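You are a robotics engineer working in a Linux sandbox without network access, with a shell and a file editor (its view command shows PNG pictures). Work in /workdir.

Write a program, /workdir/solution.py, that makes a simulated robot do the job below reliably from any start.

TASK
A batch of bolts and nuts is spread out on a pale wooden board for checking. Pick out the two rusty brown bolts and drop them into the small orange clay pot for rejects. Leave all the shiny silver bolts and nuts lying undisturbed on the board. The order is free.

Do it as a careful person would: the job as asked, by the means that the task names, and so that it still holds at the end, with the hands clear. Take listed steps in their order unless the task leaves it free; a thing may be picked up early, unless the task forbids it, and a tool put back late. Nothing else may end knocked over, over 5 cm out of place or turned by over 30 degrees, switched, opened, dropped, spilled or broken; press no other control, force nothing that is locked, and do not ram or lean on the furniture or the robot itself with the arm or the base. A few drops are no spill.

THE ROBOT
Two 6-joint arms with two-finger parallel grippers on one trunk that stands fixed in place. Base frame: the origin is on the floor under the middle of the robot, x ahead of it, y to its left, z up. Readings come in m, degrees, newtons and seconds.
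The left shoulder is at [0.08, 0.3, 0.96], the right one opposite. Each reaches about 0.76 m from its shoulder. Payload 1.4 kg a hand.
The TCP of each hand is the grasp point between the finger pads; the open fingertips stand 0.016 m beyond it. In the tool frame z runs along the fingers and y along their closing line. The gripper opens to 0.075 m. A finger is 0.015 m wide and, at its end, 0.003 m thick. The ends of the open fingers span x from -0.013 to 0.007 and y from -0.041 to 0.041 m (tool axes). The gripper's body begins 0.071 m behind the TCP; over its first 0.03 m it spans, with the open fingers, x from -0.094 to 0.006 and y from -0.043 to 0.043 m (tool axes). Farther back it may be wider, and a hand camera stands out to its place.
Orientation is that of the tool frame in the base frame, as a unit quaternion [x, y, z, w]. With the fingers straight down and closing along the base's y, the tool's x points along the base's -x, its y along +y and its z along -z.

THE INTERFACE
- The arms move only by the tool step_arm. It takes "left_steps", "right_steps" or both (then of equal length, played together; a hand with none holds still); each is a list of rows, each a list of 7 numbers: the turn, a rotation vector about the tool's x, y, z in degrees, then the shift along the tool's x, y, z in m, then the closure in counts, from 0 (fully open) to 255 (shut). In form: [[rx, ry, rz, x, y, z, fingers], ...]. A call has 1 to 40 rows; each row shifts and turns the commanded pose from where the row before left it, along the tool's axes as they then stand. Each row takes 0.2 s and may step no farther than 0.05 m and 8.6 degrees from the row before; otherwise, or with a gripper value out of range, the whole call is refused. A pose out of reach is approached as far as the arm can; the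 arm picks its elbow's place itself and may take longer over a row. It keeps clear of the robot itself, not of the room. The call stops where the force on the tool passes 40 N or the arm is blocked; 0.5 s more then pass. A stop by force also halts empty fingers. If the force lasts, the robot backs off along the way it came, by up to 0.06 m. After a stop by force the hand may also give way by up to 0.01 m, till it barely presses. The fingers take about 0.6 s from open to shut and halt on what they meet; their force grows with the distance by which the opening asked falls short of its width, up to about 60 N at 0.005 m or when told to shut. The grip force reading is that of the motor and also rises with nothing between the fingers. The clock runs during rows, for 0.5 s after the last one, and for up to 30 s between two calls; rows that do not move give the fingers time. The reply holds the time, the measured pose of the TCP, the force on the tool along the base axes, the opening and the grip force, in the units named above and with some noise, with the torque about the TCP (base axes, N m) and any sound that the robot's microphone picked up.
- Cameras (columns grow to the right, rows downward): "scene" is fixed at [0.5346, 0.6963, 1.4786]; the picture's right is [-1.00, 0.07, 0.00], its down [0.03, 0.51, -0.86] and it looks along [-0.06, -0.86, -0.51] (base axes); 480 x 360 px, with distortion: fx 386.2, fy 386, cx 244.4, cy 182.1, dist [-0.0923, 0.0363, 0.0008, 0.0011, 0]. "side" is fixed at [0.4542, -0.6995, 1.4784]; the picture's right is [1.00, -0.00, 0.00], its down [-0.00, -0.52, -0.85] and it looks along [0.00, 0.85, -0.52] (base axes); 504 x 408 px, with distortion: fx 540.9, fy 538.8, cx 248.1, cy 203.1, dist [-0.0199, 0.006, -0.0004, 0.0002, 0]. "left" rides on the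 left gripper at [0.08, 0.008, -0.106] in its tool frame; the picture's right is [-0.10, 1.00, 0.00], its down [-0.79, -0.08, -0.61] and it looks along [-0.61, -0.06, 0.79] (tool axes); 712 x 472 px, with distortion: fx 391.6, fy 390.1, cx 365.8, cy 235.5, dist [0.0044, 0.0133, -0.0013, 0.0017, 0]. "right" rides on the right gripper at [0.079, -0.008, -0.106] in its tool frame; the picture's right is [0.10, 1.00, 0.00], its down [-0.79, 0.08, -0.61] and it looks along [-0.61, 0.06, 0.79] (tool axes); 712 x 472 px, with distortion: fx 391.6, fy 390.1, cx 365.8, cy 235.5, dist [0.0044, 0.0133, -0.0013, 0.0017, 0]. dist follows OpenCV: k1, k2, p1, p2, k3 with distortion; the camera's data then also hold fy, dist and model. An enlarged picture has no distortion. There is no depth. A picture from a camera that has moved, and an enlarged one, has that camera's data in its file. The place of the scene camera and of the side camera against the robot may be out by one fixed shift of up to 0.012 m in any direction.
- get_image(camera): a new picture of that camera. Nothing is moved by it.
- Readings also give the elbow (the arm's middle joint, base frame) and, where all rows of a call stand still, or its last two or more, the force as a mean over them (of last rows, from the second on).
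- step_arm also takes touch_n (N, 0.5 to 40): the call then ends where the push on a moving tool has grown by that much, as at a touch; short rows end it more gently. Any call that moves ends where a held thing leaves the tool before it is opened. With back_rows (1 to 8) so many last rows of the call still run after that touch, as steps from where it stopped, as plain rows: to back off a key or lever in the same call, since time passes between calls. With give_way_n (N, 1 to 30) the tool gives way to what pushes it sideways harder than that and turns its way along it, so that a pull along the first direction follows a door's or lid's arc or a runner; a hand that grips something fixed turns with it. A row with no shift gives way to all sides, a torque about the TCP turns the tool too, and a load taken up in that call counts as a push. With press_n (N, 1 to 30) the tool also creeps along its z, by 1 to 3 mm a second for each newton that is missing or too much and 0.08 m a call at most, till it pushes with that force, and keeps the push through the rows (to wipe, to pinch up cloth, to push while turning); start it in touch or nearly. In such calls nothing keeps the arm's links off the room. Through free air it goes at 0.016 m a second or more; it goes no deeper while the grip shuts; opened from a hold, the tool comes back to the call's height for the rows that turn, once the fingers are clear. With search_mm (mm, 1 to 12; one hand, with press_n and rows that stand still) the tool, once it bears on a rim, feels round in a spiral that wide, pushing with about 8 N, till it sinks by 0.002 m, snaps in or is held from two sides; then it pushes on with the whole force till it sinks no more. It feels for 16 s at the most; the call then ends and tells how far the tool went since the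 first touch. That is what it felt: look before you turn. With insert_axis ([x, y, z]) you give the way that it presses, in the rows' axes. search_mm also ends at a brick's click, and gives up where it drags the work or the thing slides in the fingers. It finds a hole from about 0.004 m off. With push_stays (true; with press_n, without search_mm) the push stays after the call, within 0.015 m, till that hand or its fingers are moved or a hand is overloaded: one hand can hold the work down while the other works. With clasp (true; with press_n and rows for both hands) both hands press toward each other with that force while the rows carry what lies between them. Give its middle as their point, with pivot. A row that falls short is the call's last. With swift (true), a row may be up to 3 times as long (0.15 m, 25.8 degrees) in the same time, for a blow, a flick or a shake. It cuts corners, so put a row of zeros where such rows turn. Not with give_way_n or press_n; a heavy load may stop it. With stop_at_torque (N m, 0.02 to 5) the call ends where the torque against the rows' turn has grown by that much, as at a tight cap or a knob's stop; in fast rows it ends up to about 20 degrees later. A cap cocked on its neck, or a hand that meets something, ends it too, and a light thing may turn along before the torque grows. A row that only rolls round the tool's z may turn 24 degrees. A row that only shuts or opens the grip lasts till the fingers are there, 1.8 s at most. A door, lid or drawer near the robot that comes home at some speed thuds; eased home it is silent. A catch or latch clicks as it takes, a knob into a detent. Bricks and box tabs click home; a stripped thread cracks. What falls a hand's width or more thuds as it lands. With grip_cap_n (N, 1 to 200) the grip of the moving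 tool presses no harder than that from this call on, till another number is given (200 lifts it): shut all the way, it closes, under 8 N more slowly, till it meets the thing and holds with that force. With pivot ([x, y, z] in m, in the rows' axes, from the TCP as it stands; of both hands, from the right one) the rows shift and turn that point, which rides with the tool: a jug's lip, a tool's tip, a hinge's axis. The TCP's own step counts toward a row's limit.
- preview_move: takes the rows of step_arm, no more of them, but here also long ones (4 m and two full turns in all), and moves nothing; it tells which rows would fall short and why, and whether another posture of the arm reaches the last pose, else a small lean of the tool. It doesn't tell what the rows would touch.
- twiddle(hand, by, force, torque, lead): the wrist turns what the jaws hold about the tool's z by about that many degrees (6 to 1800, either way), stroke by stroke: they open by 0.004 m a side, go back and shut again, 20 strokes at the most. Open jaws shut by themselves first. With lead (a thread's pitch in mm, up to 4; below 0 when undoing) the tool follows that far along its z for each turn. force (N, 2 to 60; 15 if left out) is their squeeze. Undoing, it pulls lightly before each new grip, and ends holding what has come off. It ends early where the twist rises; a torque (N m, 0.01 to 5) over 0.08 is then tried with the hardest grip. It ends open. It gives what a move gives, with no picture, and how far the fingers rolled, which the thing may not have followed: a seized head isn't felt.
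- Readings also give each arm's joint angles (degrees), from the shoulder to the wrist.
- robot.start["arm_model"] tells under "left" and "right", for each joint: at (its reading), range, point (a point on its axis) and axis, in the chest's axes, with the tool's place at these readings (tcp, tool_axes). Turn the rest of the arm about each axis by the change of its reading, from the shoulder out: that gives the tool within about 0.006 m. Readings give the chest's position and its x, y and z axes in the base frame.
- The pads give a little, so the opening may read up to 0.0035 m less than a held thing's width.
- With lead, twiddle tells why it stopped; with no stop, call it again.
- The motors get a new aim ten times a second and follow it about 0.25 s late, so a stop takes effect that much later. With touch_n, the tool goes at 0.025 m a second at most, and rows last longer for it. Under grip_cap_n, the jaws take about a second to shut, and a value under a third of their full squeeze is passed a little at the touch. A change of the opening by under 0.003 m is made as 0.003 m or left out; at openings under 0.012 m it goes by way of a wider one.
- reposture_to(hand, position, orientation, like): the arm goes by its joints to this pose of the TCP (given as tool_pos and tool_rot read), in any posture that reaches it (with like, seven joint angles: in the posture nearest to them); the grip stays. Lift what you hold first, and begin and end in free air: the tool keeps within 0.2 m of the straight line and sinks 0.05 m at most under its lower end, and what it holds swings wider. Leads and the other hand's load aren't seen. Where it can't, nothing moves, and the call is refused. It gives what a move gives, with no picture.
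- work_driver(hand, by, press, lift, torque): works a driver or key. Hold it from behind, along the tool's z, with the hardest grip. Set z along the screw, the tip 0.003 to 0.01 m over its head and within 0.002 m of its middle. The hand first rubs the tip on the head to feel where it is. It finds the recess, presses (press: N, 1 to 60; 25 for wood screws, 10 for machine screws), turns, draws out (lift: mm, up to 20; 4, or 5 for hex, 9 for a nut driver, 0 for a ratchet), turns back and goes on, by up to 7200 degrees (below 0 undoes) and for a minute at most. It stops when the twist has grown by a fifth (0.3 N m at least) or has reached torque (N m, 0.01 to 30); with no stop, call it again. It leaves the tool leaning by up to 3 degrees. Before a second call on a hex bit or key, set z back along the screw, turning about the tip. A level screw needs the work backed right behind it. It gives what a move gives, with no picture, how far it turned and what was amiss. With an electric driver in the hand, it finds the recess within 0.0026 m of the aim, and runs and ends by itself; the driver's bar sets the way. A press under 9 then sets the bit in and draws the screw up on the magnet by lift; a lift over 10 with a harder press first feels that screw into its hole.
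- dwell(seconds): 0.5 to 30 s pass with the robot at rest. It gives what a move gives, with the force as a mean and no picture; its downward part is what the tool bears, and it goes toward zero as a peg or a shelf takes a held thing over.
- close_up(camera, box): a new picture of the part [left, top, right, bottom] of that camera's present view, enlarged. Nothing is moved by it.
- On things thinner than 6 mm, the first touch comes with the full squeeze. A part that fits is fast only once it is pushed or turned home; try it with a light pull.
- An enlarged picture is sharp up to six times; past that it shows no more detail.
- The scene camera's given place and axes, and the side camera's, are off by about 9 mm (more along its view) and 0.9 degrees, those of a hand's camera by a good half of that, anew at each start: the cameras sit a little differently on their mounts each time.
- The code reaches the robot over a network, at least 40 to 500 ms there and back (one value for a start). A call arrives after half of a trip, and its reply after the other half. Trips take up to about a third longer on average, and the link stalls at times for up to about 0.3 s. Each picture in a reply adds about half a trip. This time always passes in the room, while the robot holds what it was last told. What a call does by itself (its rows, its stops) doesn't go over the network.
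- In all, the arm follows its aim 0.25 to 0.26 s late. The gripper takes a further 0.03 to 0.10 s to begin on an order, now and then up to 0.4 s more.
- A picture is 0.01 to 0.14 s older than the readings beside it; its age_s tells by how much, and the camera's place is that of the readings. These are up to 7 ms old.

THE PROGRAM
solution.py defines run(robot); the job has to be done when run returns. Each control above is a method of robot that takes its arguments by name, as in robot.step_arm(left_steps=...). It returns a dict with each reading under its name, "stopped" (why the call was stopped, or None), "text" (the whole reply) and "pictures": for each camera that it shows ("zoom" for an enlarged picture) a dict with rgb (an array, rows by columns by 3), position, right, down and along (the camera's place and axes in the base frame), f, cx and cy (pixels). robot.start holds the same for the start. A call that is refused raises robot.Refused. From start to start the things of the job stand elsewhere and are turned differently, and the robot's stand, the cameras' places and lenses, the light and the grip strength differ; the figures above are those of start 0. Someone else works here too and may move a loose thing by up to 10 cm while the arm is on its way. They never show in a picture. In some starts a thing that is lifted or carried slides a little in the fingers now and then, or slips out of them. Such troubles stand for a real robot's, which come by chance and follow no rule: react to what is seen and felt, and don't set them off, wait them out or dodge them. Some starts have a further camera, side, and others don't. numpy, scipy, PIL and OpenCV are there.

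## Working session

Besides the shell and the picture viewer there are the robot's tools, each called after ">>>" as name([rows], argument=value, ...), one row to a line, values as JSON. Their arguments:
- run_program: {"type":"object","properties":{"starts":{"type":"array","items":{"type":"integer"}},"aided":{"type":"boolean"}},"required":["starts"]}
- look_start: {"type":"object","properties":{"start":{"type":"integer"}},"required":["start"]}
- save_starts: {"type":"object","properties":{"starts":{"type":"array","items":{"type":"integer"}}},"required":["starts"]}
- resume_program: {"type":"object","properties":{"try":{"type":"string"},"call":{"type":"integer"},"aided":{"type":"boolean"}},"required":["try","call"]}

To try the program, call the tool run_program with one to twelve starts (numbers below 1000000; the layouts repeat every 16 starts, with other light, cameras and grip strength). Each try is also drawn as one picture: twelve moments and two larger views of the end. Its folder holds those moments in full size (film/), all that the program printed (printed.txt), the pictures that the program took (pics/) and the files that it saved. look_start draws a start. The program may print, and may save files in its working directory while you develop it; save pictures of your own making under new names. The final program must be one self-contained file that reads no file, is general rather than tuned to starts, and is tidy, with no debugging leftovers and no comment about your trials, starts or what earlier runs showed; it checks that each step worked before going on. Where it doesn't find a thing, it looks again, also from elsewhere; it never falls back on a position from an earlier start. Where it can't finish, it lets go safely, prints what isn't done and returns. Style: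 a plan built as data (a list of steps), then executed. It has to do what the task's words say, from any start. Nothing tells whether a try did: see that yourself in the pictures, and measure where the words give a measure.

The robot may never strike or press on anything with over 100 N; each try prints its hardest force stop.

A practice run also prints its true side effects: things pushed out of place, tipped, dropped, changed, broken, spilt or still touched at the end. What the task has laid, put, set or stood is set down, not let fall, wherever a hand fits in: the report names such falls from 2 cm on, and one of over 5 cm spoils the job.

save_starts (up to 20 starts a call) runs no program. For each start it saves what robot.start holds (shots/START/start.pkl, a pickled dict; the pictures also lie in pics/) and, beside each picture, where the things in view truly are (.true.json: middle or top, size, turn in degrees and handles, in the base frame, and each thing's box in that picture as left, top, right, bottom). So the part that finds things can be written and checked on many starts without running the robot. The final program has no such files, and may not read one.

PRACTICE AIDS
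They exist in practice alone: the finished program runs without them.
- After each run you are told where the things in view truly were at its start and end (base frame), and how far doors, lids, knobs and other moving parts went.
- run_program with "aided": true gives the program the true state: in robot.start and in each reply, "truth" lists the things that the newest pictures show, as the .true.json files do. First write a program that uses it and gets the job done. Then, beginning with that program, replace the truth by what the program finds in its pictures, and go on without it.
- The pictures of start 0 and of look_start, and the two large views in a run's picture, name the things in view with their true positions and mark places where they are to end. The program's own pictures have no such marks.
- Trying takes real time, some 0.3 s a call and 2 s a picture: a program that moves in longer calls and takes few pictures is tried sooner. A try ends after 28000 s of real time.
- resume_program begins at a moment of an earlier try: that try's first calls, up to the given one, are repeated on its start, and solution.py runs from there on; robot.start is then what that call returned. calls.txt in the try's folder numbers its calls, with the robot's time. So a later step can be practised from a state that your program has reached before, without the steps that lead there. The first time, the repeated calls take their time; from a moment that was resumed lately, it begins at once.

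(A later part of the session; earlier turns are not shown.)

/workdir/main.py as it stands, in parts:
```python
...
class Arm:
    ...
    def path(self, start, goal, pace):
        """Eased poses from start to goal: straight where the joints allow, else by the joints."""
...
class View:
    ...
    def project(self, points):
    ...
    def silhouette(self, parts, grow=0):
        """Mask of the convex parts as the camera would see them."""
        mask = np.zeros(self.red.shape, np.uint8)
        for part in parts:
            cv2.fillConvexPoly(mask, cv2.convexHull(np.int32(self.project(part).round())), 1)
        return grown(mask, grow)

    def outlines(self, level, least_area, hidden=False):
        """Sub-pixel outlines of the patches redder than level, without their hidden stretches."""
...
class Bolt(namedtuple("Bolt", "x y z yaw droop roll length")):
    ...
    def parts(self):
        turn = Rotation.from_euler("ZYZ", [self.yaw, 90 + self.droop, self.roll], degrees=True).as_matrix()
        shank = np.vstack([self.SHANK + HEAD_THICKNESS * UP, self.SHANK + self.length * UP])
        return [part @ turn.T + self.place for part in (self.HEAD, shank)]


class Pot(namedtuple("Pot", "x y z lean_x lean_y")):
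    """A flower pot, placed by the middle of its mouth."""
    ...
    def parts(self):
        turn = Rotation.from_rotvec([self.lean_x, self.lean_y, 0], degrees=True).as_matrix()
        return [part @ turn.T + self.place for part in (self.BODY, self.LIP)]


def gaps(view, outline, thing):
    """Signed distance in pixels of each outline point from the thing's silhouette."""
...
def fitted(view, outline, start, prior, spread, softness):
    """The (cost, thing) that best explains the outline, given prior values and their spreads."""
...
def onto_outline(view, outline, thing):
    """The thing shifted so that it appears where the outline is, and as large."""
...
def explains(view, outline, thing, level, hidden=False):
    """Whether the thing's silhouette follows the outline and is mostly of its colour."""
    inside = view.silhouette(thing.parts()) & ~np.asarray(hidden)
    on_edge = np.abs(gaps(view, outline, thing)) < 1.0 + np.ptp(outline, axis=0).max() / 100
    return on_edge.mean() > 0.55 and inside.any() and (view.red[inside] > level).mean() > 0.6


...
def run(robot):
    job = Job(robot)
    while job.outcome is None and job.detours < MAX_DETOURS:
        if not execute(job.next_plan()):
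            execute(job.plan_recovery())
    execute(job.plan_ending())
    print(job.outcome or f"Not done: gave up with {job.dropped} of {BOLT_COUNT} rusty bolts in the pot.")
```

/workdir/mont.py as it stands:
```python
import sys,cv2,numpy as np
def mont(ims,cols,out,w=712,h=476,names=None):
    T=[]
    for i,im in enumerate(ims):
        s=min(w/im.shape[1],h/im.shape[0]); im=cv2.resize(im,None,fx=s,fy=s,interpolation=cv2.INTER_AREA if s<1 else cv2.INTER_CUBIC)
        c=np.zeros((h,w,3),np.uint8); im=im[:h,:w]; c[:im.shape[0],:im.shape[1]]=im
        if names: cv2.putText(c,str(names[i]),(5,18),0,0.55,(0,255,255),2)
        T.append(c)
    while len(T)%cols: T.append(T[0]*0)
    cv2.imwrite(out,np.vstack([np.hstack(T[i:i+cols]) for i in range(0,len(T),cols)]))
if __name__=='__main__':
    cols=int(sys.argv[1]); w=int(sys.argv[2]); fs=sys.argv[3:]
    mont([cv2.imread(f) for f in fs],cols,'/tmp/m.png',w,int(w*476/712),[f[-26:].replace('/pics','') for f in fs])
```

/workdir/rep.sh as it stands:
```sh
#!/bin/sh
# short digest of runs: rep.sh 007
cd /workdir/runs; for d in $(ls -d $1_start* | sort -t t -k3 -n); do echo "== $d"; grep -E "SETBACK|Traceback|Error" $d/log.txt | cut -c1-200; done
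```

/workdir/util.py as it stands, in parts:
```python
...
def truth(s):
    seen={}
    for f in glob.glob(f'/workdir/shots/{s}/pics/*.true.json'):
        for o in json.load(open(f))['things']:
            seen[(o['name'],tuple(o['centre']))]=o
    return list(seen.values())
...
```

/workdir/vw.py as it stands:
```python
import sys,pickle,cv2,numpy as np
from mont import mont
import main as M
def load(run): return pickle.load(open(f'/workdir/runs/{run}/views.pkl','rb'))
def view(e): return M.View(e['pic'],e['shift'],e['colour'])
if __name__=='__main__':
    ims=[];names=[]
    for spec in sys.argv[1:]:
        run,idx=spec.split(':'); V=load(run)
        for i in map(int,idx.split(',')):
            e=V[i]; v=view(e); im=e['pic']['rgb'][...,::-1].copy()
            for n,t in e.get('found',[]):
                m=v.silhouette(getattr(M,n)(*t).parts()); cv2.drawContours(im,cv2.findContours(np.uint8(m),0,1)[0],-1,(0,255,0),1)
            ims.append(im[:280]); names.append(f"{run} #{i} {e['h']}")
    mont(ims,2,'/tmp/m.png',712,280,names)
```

View /tmp/m.png

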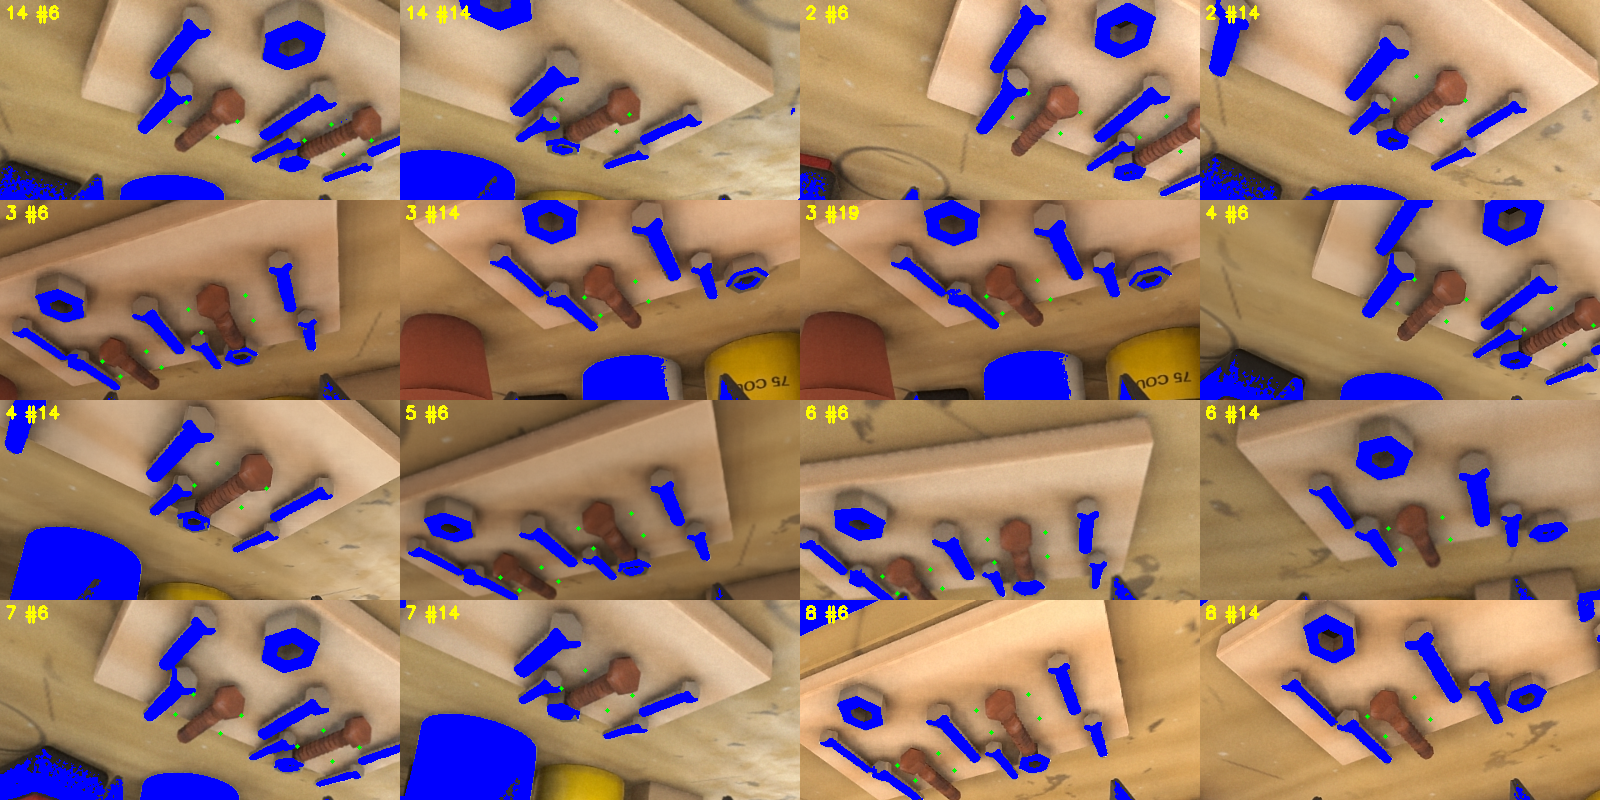

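>>> run_program(starts=[5,14,9,10,15,19])

```text
start 5: the program ran to its end; ended at 246 s after 152 calls; force stops 0; side effects: none; picture: runs/010_start5/film.png
truly, at the start (base frame, m): scrap bolt middle [0.65, 0.117, 0.906], turned 0.0 degrees; clay pot middle [0.608, -0.235, 0.921], turned 147.0 degrees; scrap bolt middle [0.68, 0.037, 0.906], turned 0.0 degrees; hex bolt middle [0.644, 0.077, 0.905], turned 0.0 degrees; hex bolt middle [0.633, 0.157, 0.904], turned 0.0 degrees; hex bolt middle [0.677, 0.007, 0.905], turned -1.0 degrees; hex bolt middle [0.685, 0.094, 0.903], turned 0.0 degrees; hex bolt middle [0.686, 0.166, 0.903], turned 0.0 degrees; hex bolt middle [0.63, -0.004, 0.904], turned -3.0 degrees; hex nut middle [0.69, 0.117, 0.904], turned 0.0 degrees; hex nut middle [0.597, 0.037, 0.905], turned 0.0 degrees; sign board middle [0.64, 0.077, 0.889], turned 90.0 degrees; wood block middle [0.825, 0.2, 0.925], turned -85.0 degrees
truly, at the end (base frame, m): scrap bolt middle [0.607, -0.237, 0.904], turned -81.0 degrees; clay pot middle [0.607, -0.235, 0.921], turned 146.0 degrees; scrap bolt middle [0.69, 0.033, 0.905], turned -11.0 degrees; hex bolt middle [0.644, 0.077, 0.905], turned 0.0 degrees; hex bolt middle [0.633, 0.157, 0.904], turned 0.0 degrees; hex bolt middle [0.677, 0.007, 0.905], turned -1.0 degrees; hex bolt middle [0.686, 0.094, 0.903], turned 0.0 degrees; hex bolt middle [0.687, 0.166, 0.903], turned 0.0 degrees; hex bolt middle [0.63, -0.004, 0.904], turned -3.0 degrees; hex nut middle [0.69, 0.117, 0.904], turned 0.0 degrees; hex nut middle [0.597, 0.037, 0.905], turned 0.0 degrees; deck screw middle [0.65, -0.67, 0.981], slid to 0.0 (shut 0.0, open 0.027); deck screw middle [0.65, -0.75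, 0.981], slid to 0.0 (shut 0.0, open 0.027); screw board middle [0.65, -0.75, 0.918], turned -90.0 degrees
truly, parts that move: deck screw slides from 0 (shut) to 27 (open) mm: 0 at the start, 0 to 0 on the way, 0 at the end; cordless drill chuck turns from 0 (shut) to 360 (open) degrees: 0 at the start, 0 to 0 on the way, 0 at the end; cordless drill trigger slides from 0 (shut) to 8 (open) mm: -0 at the start, -0 to -0 on the way, -0 at the end
centre_over_pot: the pot is not under the bolt
centre_over_pot: the pot is not under the bolt
centre_over_pot: the pot is not under the bolt
centre_over_pot: the pot is not under the bolt
centre_over_pot: the pot is not under the bolt
centre_over_pot: the pot is not under the bolt
centre_over_pot: the pot is not under the bolt
centre_over_pot: the pot is not under the bolt
centre_over_pot: the pot is not under the bolt
centre_over_pot: the pot is not under the bolt
centre_over_pot: the pot is not under the bolt
centre_over_pot: the pot is not under the bolt
Not done: gave up with 1 of 2 rusty bolts in the pot.

start 14: the program ran to its end; ended at 225 s after 121 calls; force stops 0; side effects: none; picture: runs/010_start14/film.png
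truly, at the start (base frame, m): scrap bolt middle [0.6, 0.088, 0.906], turned 0.0 degrees; clay pot middle [0.549, -0.301, 0.921], turned -50.0 degrees; scrap bolt middle [0.63, 0.008, 0.906], turned 0.0 degrees; hex bolt middle [0.594, 0.048, 0.905], turned 0.0 degrees; hex bolt middle [0.583, 0.128, 0.904], turned 0.0 degrees; hex bolt middle [0.627, -0.022, 0.905], turned -1.0 degrees; hex bolt middle [0.635, 0.065, 0.903], turned 0.0 degrees; hex bolt middle [0.636, 0.137, 0.903], turned 0.0 degrees; hex bolt middle [0.58, -0.033, 0.904], turned -3.0 degrees; hex nut middle [0.64, 0.088, 0.904], turned 0.0 degrees; hex nut middle [0.547, 0.008, 0.905], turned 0.0 degrees; sign board middle [0.59, 0.048, 0.889], turned 90.0 degrees; wood block middle [0.775, 0.3, 0.925], turned -85.0 degrees; screw board middle [0.6, -0.65, 0.918], turned -90.0 degrees; battery pack middle [0.83, -0.25, 0.911], turned 8.0 degrees
truly, at the end (base frame, m): scrap bolt middle [0.55, -0.296, 0.906], turned 140.0 degrees; clay pot middle [0.549, -0.301, 0.921], turned -50.0 degrees; scrap bolt middle [0.542, -0.315, 0.918], turned -71.0 degrees; hex bolt middle [0.594, 0.048, 0.905], turned 0.0 degrees; hex bolt middle [0.583, 0.128, 0.904], turned 0.0 degrees; hex bolt middle [0.627, -0.022, 0.905], turned -1.0 degrees; hex bolt middle [0.636, 0.065, 0.903], turned 0.0 degrees; hex bolt middle [0.637, 0.137, 0.903], turned 0.0 degrees; hex bolt middle [0.58, -0.033, 0.904], turned -3.0 degrees; hex nut middle [0.64, 0.088, 0.904], turned 0.0 degrees; hex nut middle [0.547, 0.008, 0.905], turned 0.0 degrees; sign board middle [0.59, 0.048, 0.889], turned 90.0 degrees; wood block middle [0.775, 0.3, 0.925], turned -85.0 degrees; cordless drill chuck middle [0.768, -0.046, 1.107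], turned to 0.0 degrees (shut 0.0, open 360.0)
truly, parts that move: deck screw slides from 0 (shut) to 27 (open) mm: 0 at the start, 0 to 0 on the way, 0 at the end; cordless drill chuck turns from 0 (shut) to 360 (open) degrees: 0 at the start, 0 to 0 on the way, 0 at the end; cordless drill trigger slides from 0 (shut) to 8 (open) mm: -0 at the start, -0 to -0 on the way, -0 at the end
centre_over_pot: the pot is not under the bolt
Done: the rusty bolts are in the pot.

start 9: the program ran to its end; ended at 128 s after 77 calls; force stops 0; side effects: none; picture: runs/010_start9/film.png
truly, at the start (base frame, m): scrap bolt middle [0.65, 0.333, 0.906], turned 0.0 degrees; clay pot middle [0.624, -0.01, 0.921], turned 36.0 degrees; scrap bolt middle [0.68, 0.253, 0.906], turned 0.0 degrees; hex bolt middle [0.644, 0.293, 0.905], turned 0.0 degrees; hex bolt middle [0.633, 0.373, 0.904], turned 0.0 degrees; hex bolt middle [0.677, 0.223, 0.905], turned -1.0 degrees; hex bolt middle [0.685, 0.31, 0.903], turned 0.0 degrees; hex bolt middle [0.686, 0.382, 0.903], turned 0.0 degrees; hex bolt middle [0.63, 0.212, 0.904], turned -3.0 degrees; hex nut middle [0.69, 0.333, 0.904], turned 0.0 degrees; hex nut middle [0.597, 0.253, 0.905], turned 0.0 degrees; sign board middle [0.64, 0.293, 0.889], turned 90.0 degrees; wood block middle [0.825, 0.3, 0.925], turned -85.0 degrees; screw board middle [0.65, -0.65, 0.918], turned -90.0 degrees
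truly, at the end (base frame, m): scrap bolt middle [0.629, -0.02, 0.913], turned -34.0 degrees; clay pot middle [0.62, -0.006, 0.921], turned 38.0 degrees; scrap bolt middle [0.628, 0.006, 0.918], turned 82.0 degrees; hex bolt middle [0.644, 0.293, 0.905], turned 0.0 degrees; hex bolt middle [0.633, 0.373, 0.904], turned 0.0 degrees; hex bolt middle [0.677, 0.223, 0.905], turned -1.0 degrees; hex bolt middle [0.686, 0.31, 0.903], turned 0.0 degrees; hex bolt middle [0.687, 0.382, 0.903], turned 0.0 degrees; hex bolt middle [0.63, 0.212, 0.904], turned -3.0 degrees; hex nut middle [0.69, 0.333, 0.904], turned 0.0 degrees; hex nut middle [0.597, 0.253, 0.905], turned 0.0 degrees; sign board middle [0.64, 0.293, 0.889], turned 90.0 degrees
truly, parts that move: deck screw slides from 0 (shut) to 27 (open) mm: 0 at the start, 0 to 0 on the way, 0 at the end; cordless drill chuck turns from 0 (shut) to 360 (open) degrees: 0 at the start, 0 to 0 on the way, 0 at the end; cordless drill trigger slides from 0 (shut) to 8 (open) mm: -0 at the start, -0 to -0 on the way, -0 at the end
Done: the rusty bolts are in the pot.

start 10: the program ran to its end; ended at 141 s after 83 calls; force stops 0; side effects: none; picture: runs/010_start10/film.png
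truly, at the start (base frame, m): scrap bolt middle [0.6, 0.327, 0.906], turned 0.0 degrees; clay pot middle [0.621, -0.023, 0.921], turned -105.0 degrees; scrap bolt middle [0.63, 0.247, 0.906], turned 0.0 degrees; hex bolt middle [0.594, 0.287, 0.905], turned 0.0 degrees; hex bolt middle [0.583, 0.367, 0.904], turned 0.0 degrees; hex bolt middle [0.627, 0.217, 0.905], turned -1.0 degrees; hex bolt middle [0.635, 0.304, 0.903], turned 0.0 degrees; hex bolt middle [0.636, 0.376, 0.903], turned 0.0 degrees; hex bolt middle [0.58, 0.206, 0.904], turned -3.0 degrees; hex nut middle [0.64, 0.327, 0.904], turned 0.0 degrees; hex nut middle [0.547, 0.247, 0.905], turned 0.0 degrees; sign board middle [0.59, 0.287, 0.889], turned 90.0 degrees; wood block middle [0.775, 0.3, 0.925], turned -85.0 degrees; screw board middle [0.6, -0.65, 0.918], turned -90.0 degrees; battery pack middle [0.83, -0.25, 0.911], turned 8.0 degrees
truly, at the end (base frame, m): scrap bolt middle [0.613, -0.03, 0.913], turned -147.0 degrees; clay pot middle [0.62, -0.02, 0.921], turned -104.0 degrees; scrap bolt middle [0.639, -0.02, 0.919], turned -43.0 degrees; hex bolt middle [0.594, 0.287, 0.905], turned 0.0 degrees; hex bolt middle [0.583, 0.367, 0.904], turned 0.0 degrees; hex bolt middle [0.627, 0.217, 0.905], turned -1.0 degrees; hex bolt middle [0.636, 0.304, 0.903], turned 0.0 degrees; hex bolt middle [0.637, 0.376, 0.903], turned 0.0 degrees; hex bolt middle [0.58, 0.206, 0.904], turned -3.0 degrees; hex nut middle [0.64, 0.327, 0.904], turned 0.0 degrees; hex nut middle [0.547, 0.247, 0.905], turned 0.0 degrees; sign board middle [0.59, 0.287, 0.889], turned 90.0 degrees; wood block middle [0.775, 0.3, 0.925], turned -85.0 degrees; cordless drill chuck middle [0.768, -0.046, 1.107],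 turned to 0.0 degrees (shut 0.0, open 360.0)
truly, parts that move: cordless drill chuck turns from 0 (shut) to 360 (open) degrees: 0 at the start, 0 to 0 on the way, 0 at the end; deck screw slides from 0 (shut) to 27 (open) mm: 0 at the start, 0 to 0 on the way, 0 at the end; cordless drill trigger slides from 0 (shut) to 8 (open) mm: -0 at the start, -0 to -0 on the way, -0 at the end
Done: the rusty bolts are in the pot.

start 15: the program ran to its end; ended at 248 s after 150 calls; force stops 0; side effects: none; picture: runs/010_start15/film.png
truly, at the start (base frame, m): scrap bolt middle [0.6, 0.217, 0.906], turned 0.0 degrees; clay pot middle [0.671, -0.147, 0.921], turned -50.0 degrees; scrap bolt middle [0.63, 0.137, 0.906], turned 0.0 degrees; hex bolt middle [0.594, 0.177, 0.905], turned 0.0 degrees; hex bolt middle [0.583, 0.257, 0.904], turned 0.0 degrees; hex bolt middle [0.627, 0.107, 0.905], turned -1.0 degrees; hex bolt middle [0.635, 0.194, 0.903], turned 0.0 degrees; hex bolt middle [0.636, 0.266, 0.903], turned 0.0 degrees; hex bolt middle [0.58, 0.096, 0.904], turned -3.0 degrees; hex nut middle [0.64, 0.217, 0.904], turned 0.0 degrees; hex nut middle [0.547, 0.137, 0.905], turned 0.0 degrees; sign board middle [0.59, 0.177, 0.889], turned 90.0 degrees; wood block middle [0.775, 0.3, 0.925], turned -85.0 degrees; screw board middle [0.6, -0.65, 0.918], turned -90.0 degrees; battery pack middle [0.83, -0.25, 0.911], turned 8.0 degrees
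truly, at the end (base frame, m): scrap bolt middle [0.661, -0.147, 0.91], turned -117.0 degrees; clay pot middle [0.672, -0.147, 0.921], turned -50.0 degrees; scrap bolt middle [0.686, -0.143, 0.918], turned 110.0 degrees; hex bolt middle [0.594, 0.177, 0.905], turned 0.0 degrees; hex bolt middle [0.583, 0.257, 0.904], turned 0.0 degrees; hex bolt middle [0.627, 0.107, 0.905], turned -1.0 degrees; hex bolt middle [0.636, 0.194, 0.903], turned 0.0 degrees; hex bolt middle [0.637, 0.266, 0.903], turned 0.0 degrees; hex bolt middle [0.58, 0.096, 0.904], turned -3.0 degrees; hex nut middle [0.64, 0.217, 0.904], turned 0.0 degrees; hex nut middle [0.547, 0.137, 0.905], turned 0.0 degrees; sign board middle [0.59, 0.177, 0.889], turned 90.0 degrees; wood block middle [0.775, 0.3, 0.925], turned -85.0 degrees; cordless drill chuck middle [0.768, -0.046, 1.107], turned to 0.0 degrees (shut 0.0, open 360.0)
truly, parts that move: cordless drill chuck turns from 0 (shut) to 360 (open) degrees: 0 at the start, 0 to 0 on the way, 0 at the end; deck screw slides from 0 (shut) to 27 (open) mm: 0 at the start, 0 to 0 on the way, 0 at the end; cordless drill trigger slides from 0 (shut) to 8 (open) mm: -0 at the start, -0 to -0 on the way, -0 at the end; cordless drill direction switch turns from -28 (shut) to 28 (open) degrees: -28 at the start, -28 to -28 on the way, -28 at the end
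Done: the rusty bolts are in the pot.

start 19: the program ran to its end; ended at 132 s after 81 calls; force stops 0; side effects: none; picture: runs/010_start19/film.png
truly, at the start (base frame, m): scrap bolt middle [0.65, 0.152, 0.906], turned 0.0 degrees; clay pot middle [0.69, -0.092, 0.921], turned -25.0 degrees; scrap bolt middle [0.68, 0.072, 0.906], turned 0.0 degrees; hex bolt middle [0.644, 0.112, 0.905], turned 0.0 degrees; hex bolt middle [0.633, 0.192, 0.904], turned 0.0 degrees; hex bolt middle [0.677, 0.042, 0.905], turned -1.0 degrees; hex bolt middle [0.685, 0.129, 0.903], turned 0.0 degrees; hex bolt middle [0.686, 0.201, 0.903], turned 0.0 degrees; hex bolt middle [0.63, 0.031, 0.904], turned -3.0 degrees; hex nut middle [0.69, 0.152, 0.904], turned 0.0 degrees; hex nut middle [0.597, 0.072, 0.905], turned 0.0 degrees; sign board middle [0.64, 0.112, 0.889], turned 90.0 degrees; deck screw middle [0.65, -0.62, 0.981], slid to 0.0 (shut 0.0, open 0.027); wood block middle [0.825, 0.25, 0.925], turned -85.0 degrees
truly, at the end (base frame, m): scrap bolt middle [0.698, -0.091, 0.907], turned -38.0 degrees; clay pot middle [0.692, -0.093, 0.921], turned -24.0 degrees; scrap bolt middle [0.694, -0.105, 0.916], turned -15.0 degrees; hex bolt middle [0.644, 0.112, 0.905], turned 0.0 degrees; hex bolt middle [0.633, 0.192, 0.904], turned 0.0 degrees; hex bolt middle [0.677, 0.042, 0.905], turned -1.0 degrees; hex bolt middle [0.686, 0.129, 0.903], turned 0.0 degrees; hex bolt middle [0.687, 0.201, 0.903], turned 0.0 degrees; hex bolt middle [0.63, 0.031, 0.904], turned -3.0 degrees; hex nut middle [0.69, 0.152, 0.904], turned 0.0 degrees; hex nut middle [0.597, 0.072, 0.905], turned 0.0 degrees; sign board middle [0.64, 0.112, 0.889], turned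 90.0 degrees
truly, parts that move: deck screw slides from 0 (shut) to 27 (open) mm: 0 at the start, 0 to 0 on the way, 0 at the end; cordless drill chuck turns from 0 (shut) to 360 (open) degrees: 0 at the start, 0 to 0 on the way, 0 at the end; cordless drill trigger slides from 0 (shut) to 8 (open) mm: -0 at the start, -0 to -0 on the way, -0 at the end
Not done: a rusty bolt lies out of reach.
```

```bash
cd /workdir && sh rep.sh 010 | uniq -c; for s in 5 14 15; do echo "=== $s"; grep -E -A12 "STEP hold_over_pot" runs/010_start$s/log.txt | cut -c1-135 | head -34; done; grep -E "^STEP" runs/010_start15/log.txt | awk '{printf "%s ",$2}'; echo; tail -22 runs/010_start19/log.txt | cut -c1-150
```

```text
      1 == 010_start5
     12 SETBACK the pot is not under the bolt
      1 == 010_start9
      1 == 010_start10
      1 == 010_start14
      1 SETBACK the pot is not under the bolt
      1 == 010_start15
      1 == 010_start19
=== 5
STEP hold_over_pot []
    move l t50.7 goal [597.7, -226.6, 1032.1] tilt 86 err [0.3, 4.5, -3.4] w 0.0097 F [-4.7, 5.7, 0.0] q [42.6, -6.6]  
    move l t52.5 goal [606.1, -237.2, 998.7] tilt 86 err [-0.1, 4.6, -6.5] w 0.0097 F [-6.2, 6.9, -1.1] q [38.3, -8.1]  
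STEP centre_over_pot []
    look #11 left
      find_pot  Pot[616.5, -236.4, 952.6] lean 3.4 3.4
STEP release []
    fingers 0.04 w 0.0398 G 0.0 tip [605.7, -230.9, 988.7]  
    move l t57.1 goal [588.1, -219.9, 1068.7] tilt 86 err [3.6, 0.3, -12.5] w 0.0398 F [2.0, -0.7, -1.8] q [41.2, -3.3]  
STEP survey []
    move l t61.8 goal [431.7, 220.9, 1080.0] tilt 28 err [0.5, -0.1, -0.9] w 0.0748 F [-0.5, -1.3, -0.4] q [64.8, 74.5]  
    look #12 left
      find_pot  Pot[602.5, -236.6, 937.9] lean 0.7 1.8
--
STEP hold_over_pot []
    move l t95.6 goal [604.1, -226.0, 1034.2] tilt 88 err [-1.6, 1.8, -6.8] w 0.0099 F [-13.3, 12.1, -2.4] q [42.1, -8.6]  
    move l t97.5 goal [613.5, -235.2, 1002.5] tilt 88 err [-1.4, 1.2, -6.4] w 0.0099 F [-5.3, 4.9, -0.2] q [36.1, -9.5]  
STEP centre_over_pot []
    look #19 left
      find_pot  Pot[619.6, -234.4, 952.9] lean 3.2 3.5
SETBACK the pot is not under the bolt
STEP note_setback []
STEP rise_clear []
    move l t99.3 goal [604.9, -227.1, 1036.1] tilt 86 err [2.5, -0.8, -15.7] w 0.0099 F [-5.0, 5.5, -3.1] q [37.3, -6.7]  
    move l t101.0 goal [584.7, -207.6, 1073.6] tilt 86 err [2.3, -0.4, -13.7] w 0.0099 F [5.9, -6.5, -0.6] q [50.7, -8.4]  
STEP approach_pot []
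    move l t103.5 goal [510.9, -146.1, 1017.9] tilt 54 err [2.2, 2.4, -5.6] w 0.0099 F [2.5, -1.9, 0.5] q [46.1, 33.8]  
--
STEP hold_over_pot []
    move l t106.9 goal [604.1, -224.9, 1036.4] tilt 88 err [-2.5, -1.3, 2.7] w 0.0099 F [-7.4, 6.7, -0.2] q [43.3, -11.5]  
    move l t108.8 goal [614.0, -232.6, 1000.1] tilt 88 err [-1.8, -0.5, -0.7] w 0.0099 F [-6.1, 5.9, -0.5] q [40.0, -13.8]  
STEP centre_over_pot []
    look #21 left
      find_pot  Pot[619.9, -234.2, 952.9] lean 3.1 3.3
=== 14
STEP hold_over_pot []
    move r t57.3 goal [557.5, -305.6, 1021.7] tilt 74 err [-0.6, 0.2, -11.1] w 0.0099 F [4.5, 0.8, 0.2] q [120.9, -15.1]  
    move r t59.2 goal [569.8, -305.8, 992.2] tilt 74 err [-2.7, 0.1, -2.5] w 0.0099 F [0.4, 0.2, 1.1] q [122.9, -22.1]  
STEP centre_over_pot []
    look #11 right
      find_pot  Pot[551.6, -305.1, 961.9] lean -4.6 1.2
STEP release []
    fingers 0.04 w 0.0398 G 0.1 tip [568.4, -305.7, 990.9]  
    move r t63.9 goal [544.8, -305.6, 1062.2] tilt 74 err [0.4, 1.7, -8.8] w 0.0398 F [0.2, -0.6, -2.7] q [117.7, -8.1]  
STEP survey []
    move r t67.2 goal [431.9, -221.0, 1080.0] tilt 28 err [0.9, -1.8, 1.7] w 0.0748 F [-0.2, -0.6, -0.3] q [64.3, 74.7]  
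    look #12 right
      find_pot  Pot[559.3, -297.6, 963.6] lean -2.6 -1.0
--
STEP hold_over_pot []
    move l t109.2 goal [466.2, -222.5, 1056.2] tilt 70 err [-0.5, 3.5, -6.1] w 0.0099 F [-1.2, 1.5, 0.3] q [58.3, 13.7]  
    move l t111.2 goal [473.8, -233.7, 1024.3] tilt 70 err [-0.5, 2.8, 2.0] w 0.0099 F [0.0, 0.9, 1.0] q [58.9, 9.2]  
STEP centre_over_pot []
    look #19 left
      find_pot  Pot[538.7, -295.7, 996.1] lean 1.2 3.2
SETBACK the pot is not under the bolt
STEP note_setback []
STEP rise_clear []
    move l t113.7 goal [467.2, -223.1, 1066.3] tilt 69 err [1.9, -2.5, -26.4] w 0.0099 F [0.4, 1.0, -2.8] q [54.6, 15.6]  
    move l t115.3 goal [457.3, -210.4, 1077.0] tilt 69 err [1.8, -2.5, -17.7] w 0.0099 F [5.2, -5.5, 1.4] q [58.9, 15.7]  
STEP approach_pot []
    move l t117.0 goal [441.7, -194.7, 1061.1] tilt 58 err [-0.9, -2.7, -0.6] w 0.0099 F [-3.7, 4.7, -3.5] q [45.2, 35.1]  
--
STEP hold_over_pot []
    move r t185.9 goal [558.0, -305.0, 1021.7] tilt 60 err [-1.1, -0.3, -10.4] w 0.0099 F [3.7, -0.1, 0.4] q [103.2, 11.0]  
    move r t188.0 goal [570.6, -304.9, 991.9] tilt 60 err [-1.2, -0.6, 0.1] w 0.0099 F [-0.8, 0.0, 1.7] q [105.5, 4.8]  
STEP centre_over_pot []
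    look #29 right
      find_pot  Pot[551.4, -305.5, 961.1] lean -4.2 -2.2
=== 15
STEP hold_over_pot []
    move r t108.0 goal [674.4, -146.2, 1028.0] tilt 70 err [-2.0, 1.8, -16.1] w 0.0099 F [5.7, 1.9, 1.1] q [77.0, 2.6]  
    move r t109.8 goal [687.0, -144.2, 1001.0] tilt 70 err [-4.2, 0.8, -1.1] w 0.0099 F [-1.3, -0.1, 0.7] q [77.2, -1.2]  
STEP centre_over_pot []
    look #19 right
      find_pot  Pot[671.9, -144.7, 969.1] lean 1.1 -3.2
STEP release []
    fingers 0.04 w 0.0399 G 0.1 tip [683.8, -142.9, 1000.7]  
    move r t114.0 goal [662.8, -150.3, 1071.0] tilt 70 err [1.6, 2.4, -12.2] w 0.0399 F [0.3, -0.6, -2.2] q [72.6, 8.9]  
STEP survey []
    move r t117.0 goal [431.9, -221.0, 1080.0] tilt 28 err [1.7, 2.1, -6.2] w 0.075 F [0.0, 0.1, -0.9] q [65.1, 74.2]  
    look #20 right
      find_pot  Pot[678.0, -156.9, 969.9] lean -1.2 -1.9
--
STEP hold_over_pot []
    move r t212.3 goal [674.1, -146.1, 1027.5] tilt 72 err [-1.0, 0.4, -16.1] w 0.01 F [4.5, 1.5, -0.2] q [80.1, -1.7]  
    move r t214.1 goal [686.3, -143.3, 1000.6] tilt 72 err [-3.7, 0.2, -4.1] w 0.01 F [-1.4, -0.3, 0.2] q [80.5, -5.6]  
STEP centre_over_pot []
    look #35 right
      find_pot  Pot[671.8, -144.2, 968.6] lean -0.1 0.4
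STEP release []
    fingers 0.04 w 0.0401 G 0.1 tip [684.6, -142.2, 1000.0]  
    move r t218.3 goal [662.1, -149.5, 1070.6] tilt 72 err [2.1, 0.8, -13.1] w 0.0401 F [-1.2, 0.5, -1.9] q [76.7, 4.2]  
STEP survey []
    move r t221.3 goal [431.9, -221.0, 1080.0] tilt 28 err [1.9, 2.7, -7.1] w 0.075 F [-3.0, 0.4, -3.7] q [65.1, 74.2]  
    look #36 right
      find_pot  Pot[678.8, -156.5, 969.7] lean -1.2 -1.8
calibrate calibrate survey go_to_viewpoint inspect_bolt hover line_up straddle grip lift approach_pot choose_hand_over_spot lay_down survey go_to_viewpoint inspect_bolt hover line_up straddle grip lift approach_pot hold_over_pot centre_over_pot release survey go_to_viewpoint inspect_bolt hover line_up straddle grip lift approach_pot choose_hand_over_spot lay_down survey go_to_viewpoint inspect_bolt hover line_up straddle grip lift approach_pot hold_over_pot centre_over_pot release survey rise_clear 
      find_bolts  Bolt[704.3, -991.4, 914.4] yaw-119.1 dr10.3 roll25 L59
    move r t117.2 goal [413.3, -112.3, 1080.0] tilt 28 err [-0.5, -0.6, 0.9] w 0.0749 F [-4.3, -2.8, -5.1] q [58.3, 76.0]  
    look #23 right
      find_pot  Pot[701.3, -103.4, 958.3] lean -1.6 0.3
      find_bolts  
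    move l t121.1 goal [428.8, 391.8, 1080.0] tilt 28 err [-1.5, -1.3, 1.7] w 0.0749 F [-1.3, 0.0, -0.7] q [65.0, 74.6]  
    look #24 left
      find_pot  None
      find_bolts  
    move r t125.1 goal [428.8, -392.0, 1080.0] tilt 28 err [-0.4, -0.1, -0.3] w 0.0749 F [-2.6, 1.2, -2.8] q [65.6, 74.0]  
    look #25 right
      find_pot  Pot[704.9, -106.3, 939.7] lean -2.0 2.0
      find_bolts  
    move l t128.8 goal [375.2, 244.3, 1040.0] tilt 20 err [0.5, -0.8, -0.1] w 0.0749 F [2.6, 0.1, 2.2] q [82.0, 73.8]  
    look #26 left
      find_pot  None
      find_bolts  
    move r t131.9 goal [375.2, -244.5, 1040.0] tilt 20 err [2.9, 0.9, -1.4] w 0.0749 F [3.8, -0.6, 1.9] q [81.8, 73.6]  
    look #27 right
      find_pot  Pot[699.5, -104.8, 951.7] lean -2.4 1.9
      find_bolts  
STEP rise_clear []
```

```bash
cd /workdir && grep -B3 -A2 "look #18" runs/010_start14/log.txt | cut -c1-140; grep -A22 "STEP choose_hand_over" runs/010_start15/log.txt | cut -c1-150 | head -24;  python3 vw.py 010_start14:18,19,20,21 010_start19:22 010_start15:11
```

```text
    move l t99.8 goal [579.1, 81.6, 953.0] tilt 41 err [-0.6, 3.3, -16.5] w 0.0099 F [1.4, 0.3, -2.3] q [57.8, 44.1]  
STEP approach_pot []
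    move l t103.9 goal [571.4, -57.9, 1028.6] tilt 58 err [1.9, 2.0, -1.1] w 0.0099 F [-7.1, 4.0, -3.7] q [40.9, 39.3]  
    look #18 left
      find_pot  Pot[465.0, -220.9, 999.2] lean 6.3 2.4
STEP hold_over_pot []
STEP choose_hand_over_spot []
    move l t49.9 goal [416.4, 77.4, 1070.0] tilt 30 err [2.2, -1.7, -5.0] w 0.01 F [5.3, -1.9, 2.7] q [58.4, 71.8]  
    look #11 left
      find_free_spot  Grasp[550.0, -10.0, 911.3] heading=-0.851 tilt=42 opening=0.025 cost=0
STEP lay_down []
    move l t53.0 goal [510.0, -9.4, 991.3] tilt 42 err [-1.6, 1.4, 1.5] w 0.01 F [-4.2, 4.9, -3.9] q [49.9, 55.5]  
    move l t55.0 goal [543.0, -9.9, 956.3] tilt 42 err [-3.8, 2.8, 1.2] w 0.01 F [-7.0, 4.7, -3.2] q [46.8, 51.9]  
    move l t56.4 goal [549.5, -11.7, 943.3] tilt 43 err [-2.0, -0.4, 4.6] w 0.01 F [0.5, -0.7, 0.9] q [48.4, 48.1]  
    move l t57.7 goal [551.0, -10.4, 930.3] tilt 43 err [-4.1, 0.3, -6.6] w 0.01 F [-0.1, 0.4, -1.0] q [52.9, 44.5]  
    move l t59.1 goal [552.9, -10.3, 917.3] tilt 43 err [-4.7, -0.3, -9.2] w 0.01 F [4.5, -4.2, 0.6] q [56.2, 40.9]  
    move l t60.5 goal [554.0, -9.9, 904.3] tilt 43 err [-2.2, -1.8, -3.9] w 0.01 F [6.2, -6.1, 1.6] q [58.1, 38.0]  
    move l t61.9 goal [552.9, -8.9, 891.3] tilt 43 err [1.2, -4.4, 9.4] w 0.01 F [4.9, -5.1, 4.5] q [61.0, 34.6]  
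    fingers 0.025 w 0.025 G 0.0 tip [553.7, -11.5, 898.5]  
    move l t65.2 goal [545.2, -6.2, 938.5] tilt 44 err [-2.2, 2.6, -20.5] w 0.025 F [0.5, -0.7, -1.8] q [59.6, 40.2]  
    move l t68.0 goal [494.4, 25.7, 1046.8] tilt 44 err [2.5, 1.0, -15.0] w 0.025 F [0.1, 0.2, -2.4] q [53.7, 58.2]  
STEP survey []
    move l t70.7 goal [431.9, 221.0, 1080.0] tilt 28 err [1.4, 0.6, -8.8] w 0.0746 F [-0.7, -0.9, -2.9] q [65.3, 74.4]  
    look #12 left
      find_pot  Pot[666.9, -167.0, 994.2] lean -2.2 -5.4
      find_bolts  Bolt[539.6, -9.5, 904.9] yaw-12.5 dr2.2 roll-25 L63; Bolt[609.0, 122.3, 933.7] yaw-4.1 dr2.3 roll-1 L66
    move r t75.1 goal [431.9, -221.0, 1080.0] tilt 28 err [-1.4, -1.0, 0.2] w 0.075 F [-7.0, -2.7, -6.8] q [65.3, 74.4]  
    look #13 right
      find_pot  Pot[678.1, -154.0, 969.0] lean -1.1 -1.9
--
```

View /tmp/m.png

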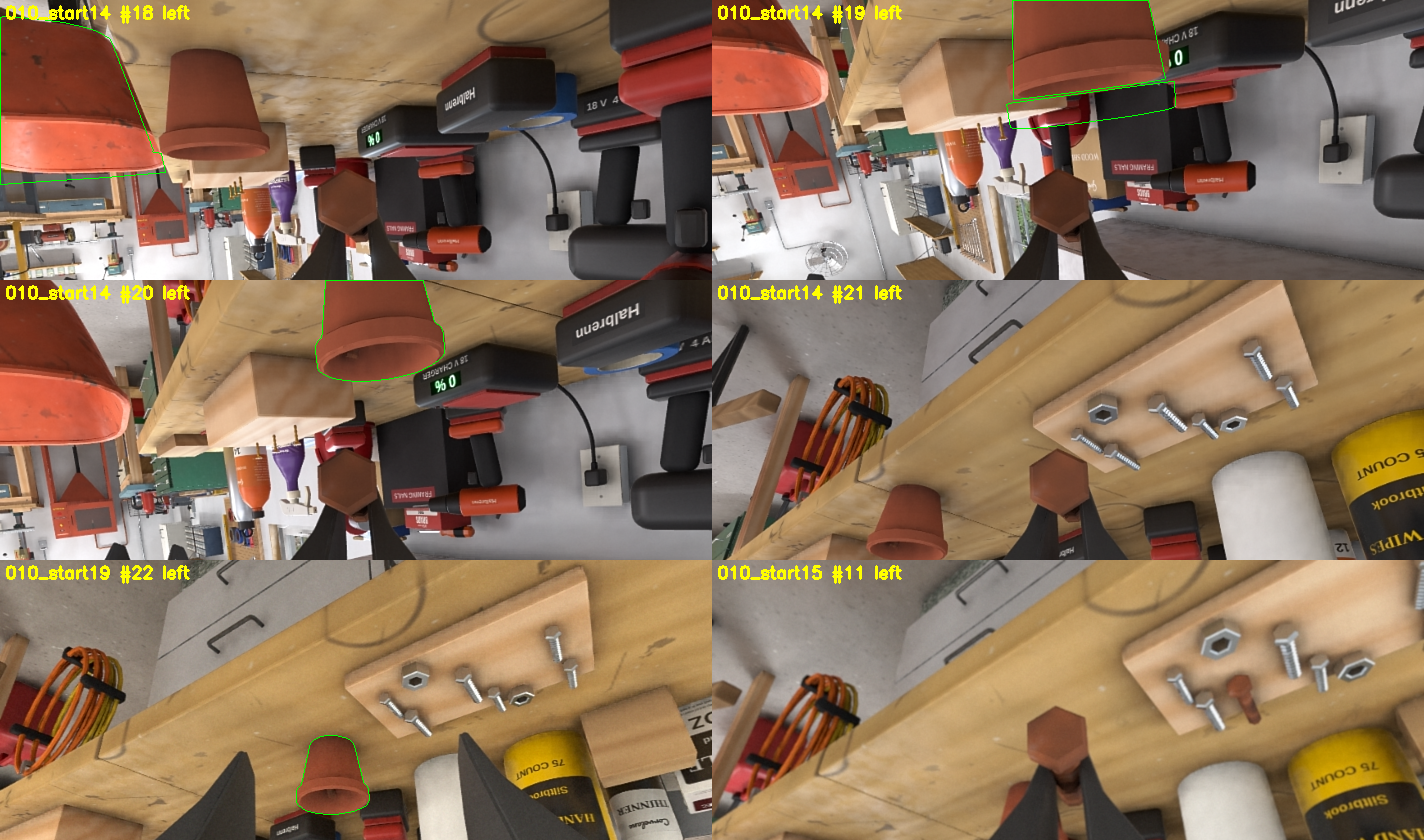

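```bash
cd /workdir && cat > dev_p.py <<'E'
import sys,glob,os; sys.path.insert(0,'/workdir')
import main as M, numpy as np, util, vw, cv2
from multiprocessing import Pool
POT={s:[o['centre'] for o in util.truth(s) if o['name']=='clay pot'][0] for s in range(16)}
def work(run):
    s=int(run.split('start')[-1]); rows=[]
    for i,e in enumerate(vw.load(run)):
        if e['colour'] is None: continue
        v=vw.view(e)
        for outline in v.outlines(M.CLAY_RED,1200,False):
            plain=M.Pot(0,0,M.WORK_HEIGHT+M.POT_HEIGHT,0,0)
            tr=M.Pot(*POT[s%16][:2],0.962,0,0)
            for k,start in enumerate([M.onto_outline(v,outline,plain),tr]):
                prior,spread=plain._replace(x=start.x,y=start.y),[0.1,0.1,0.02,3,3]
                for soft in (5.0,0.7): cost,start=M.fitted(v,outline,start,prior,spread,soft)
                if abs(start.z-plain.z)<0.06 and M.explains(v,outline,start,M.CLAY_RED):
                    ins=v.silhouette(start.parts()); px=v.project(np.vstack(start.parts()))
                    share=((px>=0)&(px<[712,472])).all(1).mean()
                    g=np.abs(M.gaps(v,outline,start))
                    rows.append((run,i,k,np.linalg.norm((start.place-tr.place)[:2])*1e3,(start.z-.962)*1e3,np.hypot(*start[3:]),cost,share,np.median(v.red[ins]),np.median(v.yellow[ins]),(v.red[ins]>M.PLASTIC_RED).mean(),(v.red[ins]>M.CLAY_RED).mean(),(g<1+np.ptp(outline,axis=0).max()/100).mean()))
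    return rows
if __name__=='__main__':
    runs=[os.path.basename(os.path.dirname(f)) for p in sys.argv[1:] for f in glob.glob(f'runs/{p}*/views.pkl')]
    rows=sum(Pool(6).map(work,runs),[])
    good=np.array([r[3:] for r in rows if r[3]<40 and abs(r[4])<40]); np.set_printoptions(precision=2,suppress=True,linewidth=150)
    print(len(good),'dxy dz lean cost share red yellow plastic clay onedge'); print(np.percentile(good,[0,1,5,50,95,99,100],axis=0))
    for r in rows:
        if not(r[3]<40 and abs(r[4])<40): print(r[:3],np.array(r[3:]))
E
nproc; time python3 dev_p.py 007 008 010
```

```text
2
479 dxy dz lean cost share red yellow plastic clay onedge
[[  0.15 -32.04   0.16   1.83   0.23   0.38  -0.13   0.     0.61   0.58]
 [  0.96 -29.36   0.18   2.09   0.27   0.39  -0.13   0.     0.68   0.65]
 [  2.44 -23.44   0.33   2.96   0.38   0.39  -0.11   0.     0.82   0.79]
 [  8.42  -4.9    2.49   9.59   0.86   0.43  -0.06   0.     0.97   1.  ]
 [ 20.4   17.53   5.38  39.28   1.     0.45  -0.03   0.03   0.99   1.  ]
 [ 27.75  32.2    8.37  72.37   1.     0.45  -0.02   0.05   0.99   1.  ]
 [ 34.9   34.1   36.34 119.64   1.     0.46  -0.01   0.07   0.99   1.  ]]
('007_start1', 18, 1) [355.24  21.14   4.29  17.67   0.06   0.29  -0.25   0.     0.8    0.99]
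('007_start5', 20, 0) [131.3  -13.51   3.09  45.61   0.25   0.61  -0.04   0.44   0.98   0.78]
('007_start5', 22, 0) [136.14 -15.13   3.92  50.5    0.23   0.61  -0.06   0.43   0.98   0.72]
('007_start5', 26, 0) [293.6  -49.44  14.29  51.52   0.52   0.61  -0.05   0.43   0.95   0.72]
('007_start5', 44, 0) [236.13 -37.95  10.82  49.6    0.43   0.6   -0.05   0.4    0.94   0.69]
('008_start8', 10, 0) [365.65  -2.1   13.    51.82   0.85   0.56  -0.03   0.25   0.98   0.73]
('008_start8', 10, 1) [356.94  11.92   6.53  54.55   0.9    0.54  -0.04   0.22   0.98   0.59]
('008_start8', 18, 1) [145.6   47.84   2.01  33.34   0.36   0.59  -0.01   0.32   0.92   0.68]
('008_start6', 7, 1) [440.47  45.99   3.99  27.36   0.08   0.3   -0.21   0.     0.68   0.92]
('008_start3', 16, 0) [ 64.03 -18.54   1.9   14.36   0.48   0.44  -0.04   0.     0.98   0.91]
('008_start3', 16, 0) [102.54  37.31  12.98  35.57   0.7    0.44  -0.05   0.02   0.74   0.82]
('008_start3', 21, 0) [ 63.39 -19.96   1.75  14.39   0.46   0.44  -0.04   0.     0.98   0.91]
('008_start3', 21, 0) [216.9   39.99  10.9   37.19   0.96   0.45  -0.03   0.03   0.95   0.79]
('008_start3', 22, 0) [161.58  -3.46   6.66  16.54   0.57   0.45  -0.03   0.     0.98   0.89]
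('008_start5', 10, 0) [125.11 -11.12   4.92  43.36   0.64   0.61   0.     0.35   0.98   0.63]
('008_start14', 9, 0) [1183.55  -57.93    1.36   30.38    0.81    0.3    -0.07    0.      0.81    0.76]
('010_start5', 10, 0) [124.69  -9.72   5.15  40.43   0.64   0.61   0.     0.4    0.98   0.65]
('010_start10', 10, 0) [895.92   6.11   3.04  30.99   0.8    0.51   0.3    0.     0.82   0.7 ]
('010_start10', 10, 0) [849.68  56.14   6.3   47.31   1.     0.42   0.08   0.06   0.78   0.58]
('010_start10', 19, 0) [868.15   9.13   4.    32.     1.     0.51   0.34   0.     0.78   0.68]
('010_start10', 19, 0) [986.77  43.07   5.38  45.54   1.     0.43   0.1    0.04   0.86   0.62]
('010_start19', 16, 0) [ 62.16 -21.78   0.81  16.09   0.4    0.44  -0.03   0.     0.97   0.9 ]
('010_start19', 16, 0) [311.83  50.54   8.61  35.91   1.     0.43  -0.05   0.02   0.75   0.79]
('010_start19', 16, 1) [50.2  -3.6   5.78 14.07  0.44  0.44 -0.03  0.01  0.97  0.91]
('010_start19', 17, 0) [155.43  55.97  18.13  50.79   0.6    0.43  -0.05   0.02   0.74   0.84]
('010_start15', 33, 0) [79.42 -3.04  7.62 36.71  0.59  0.45 -0.04  0.    0.98  0.7 ]
('010_start15', 39, 1) [27.78 43.61  1.94 53.27  1.    0.42 -0.05  0.    0.7   0.65]
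('010_start14', 18, 1) [115.17  36.58   6.72  32.94   0.77   0.59  -0.01   0.24   0.9    0.7 ]
('010_start14', 32, 0) [46.29 -9.93  4.88 23.82  0.23  0.39 -0.11  0.    0.97  1.  ]
real	0m27.680s
user	0m52.215s
sys	0m0.987s
```

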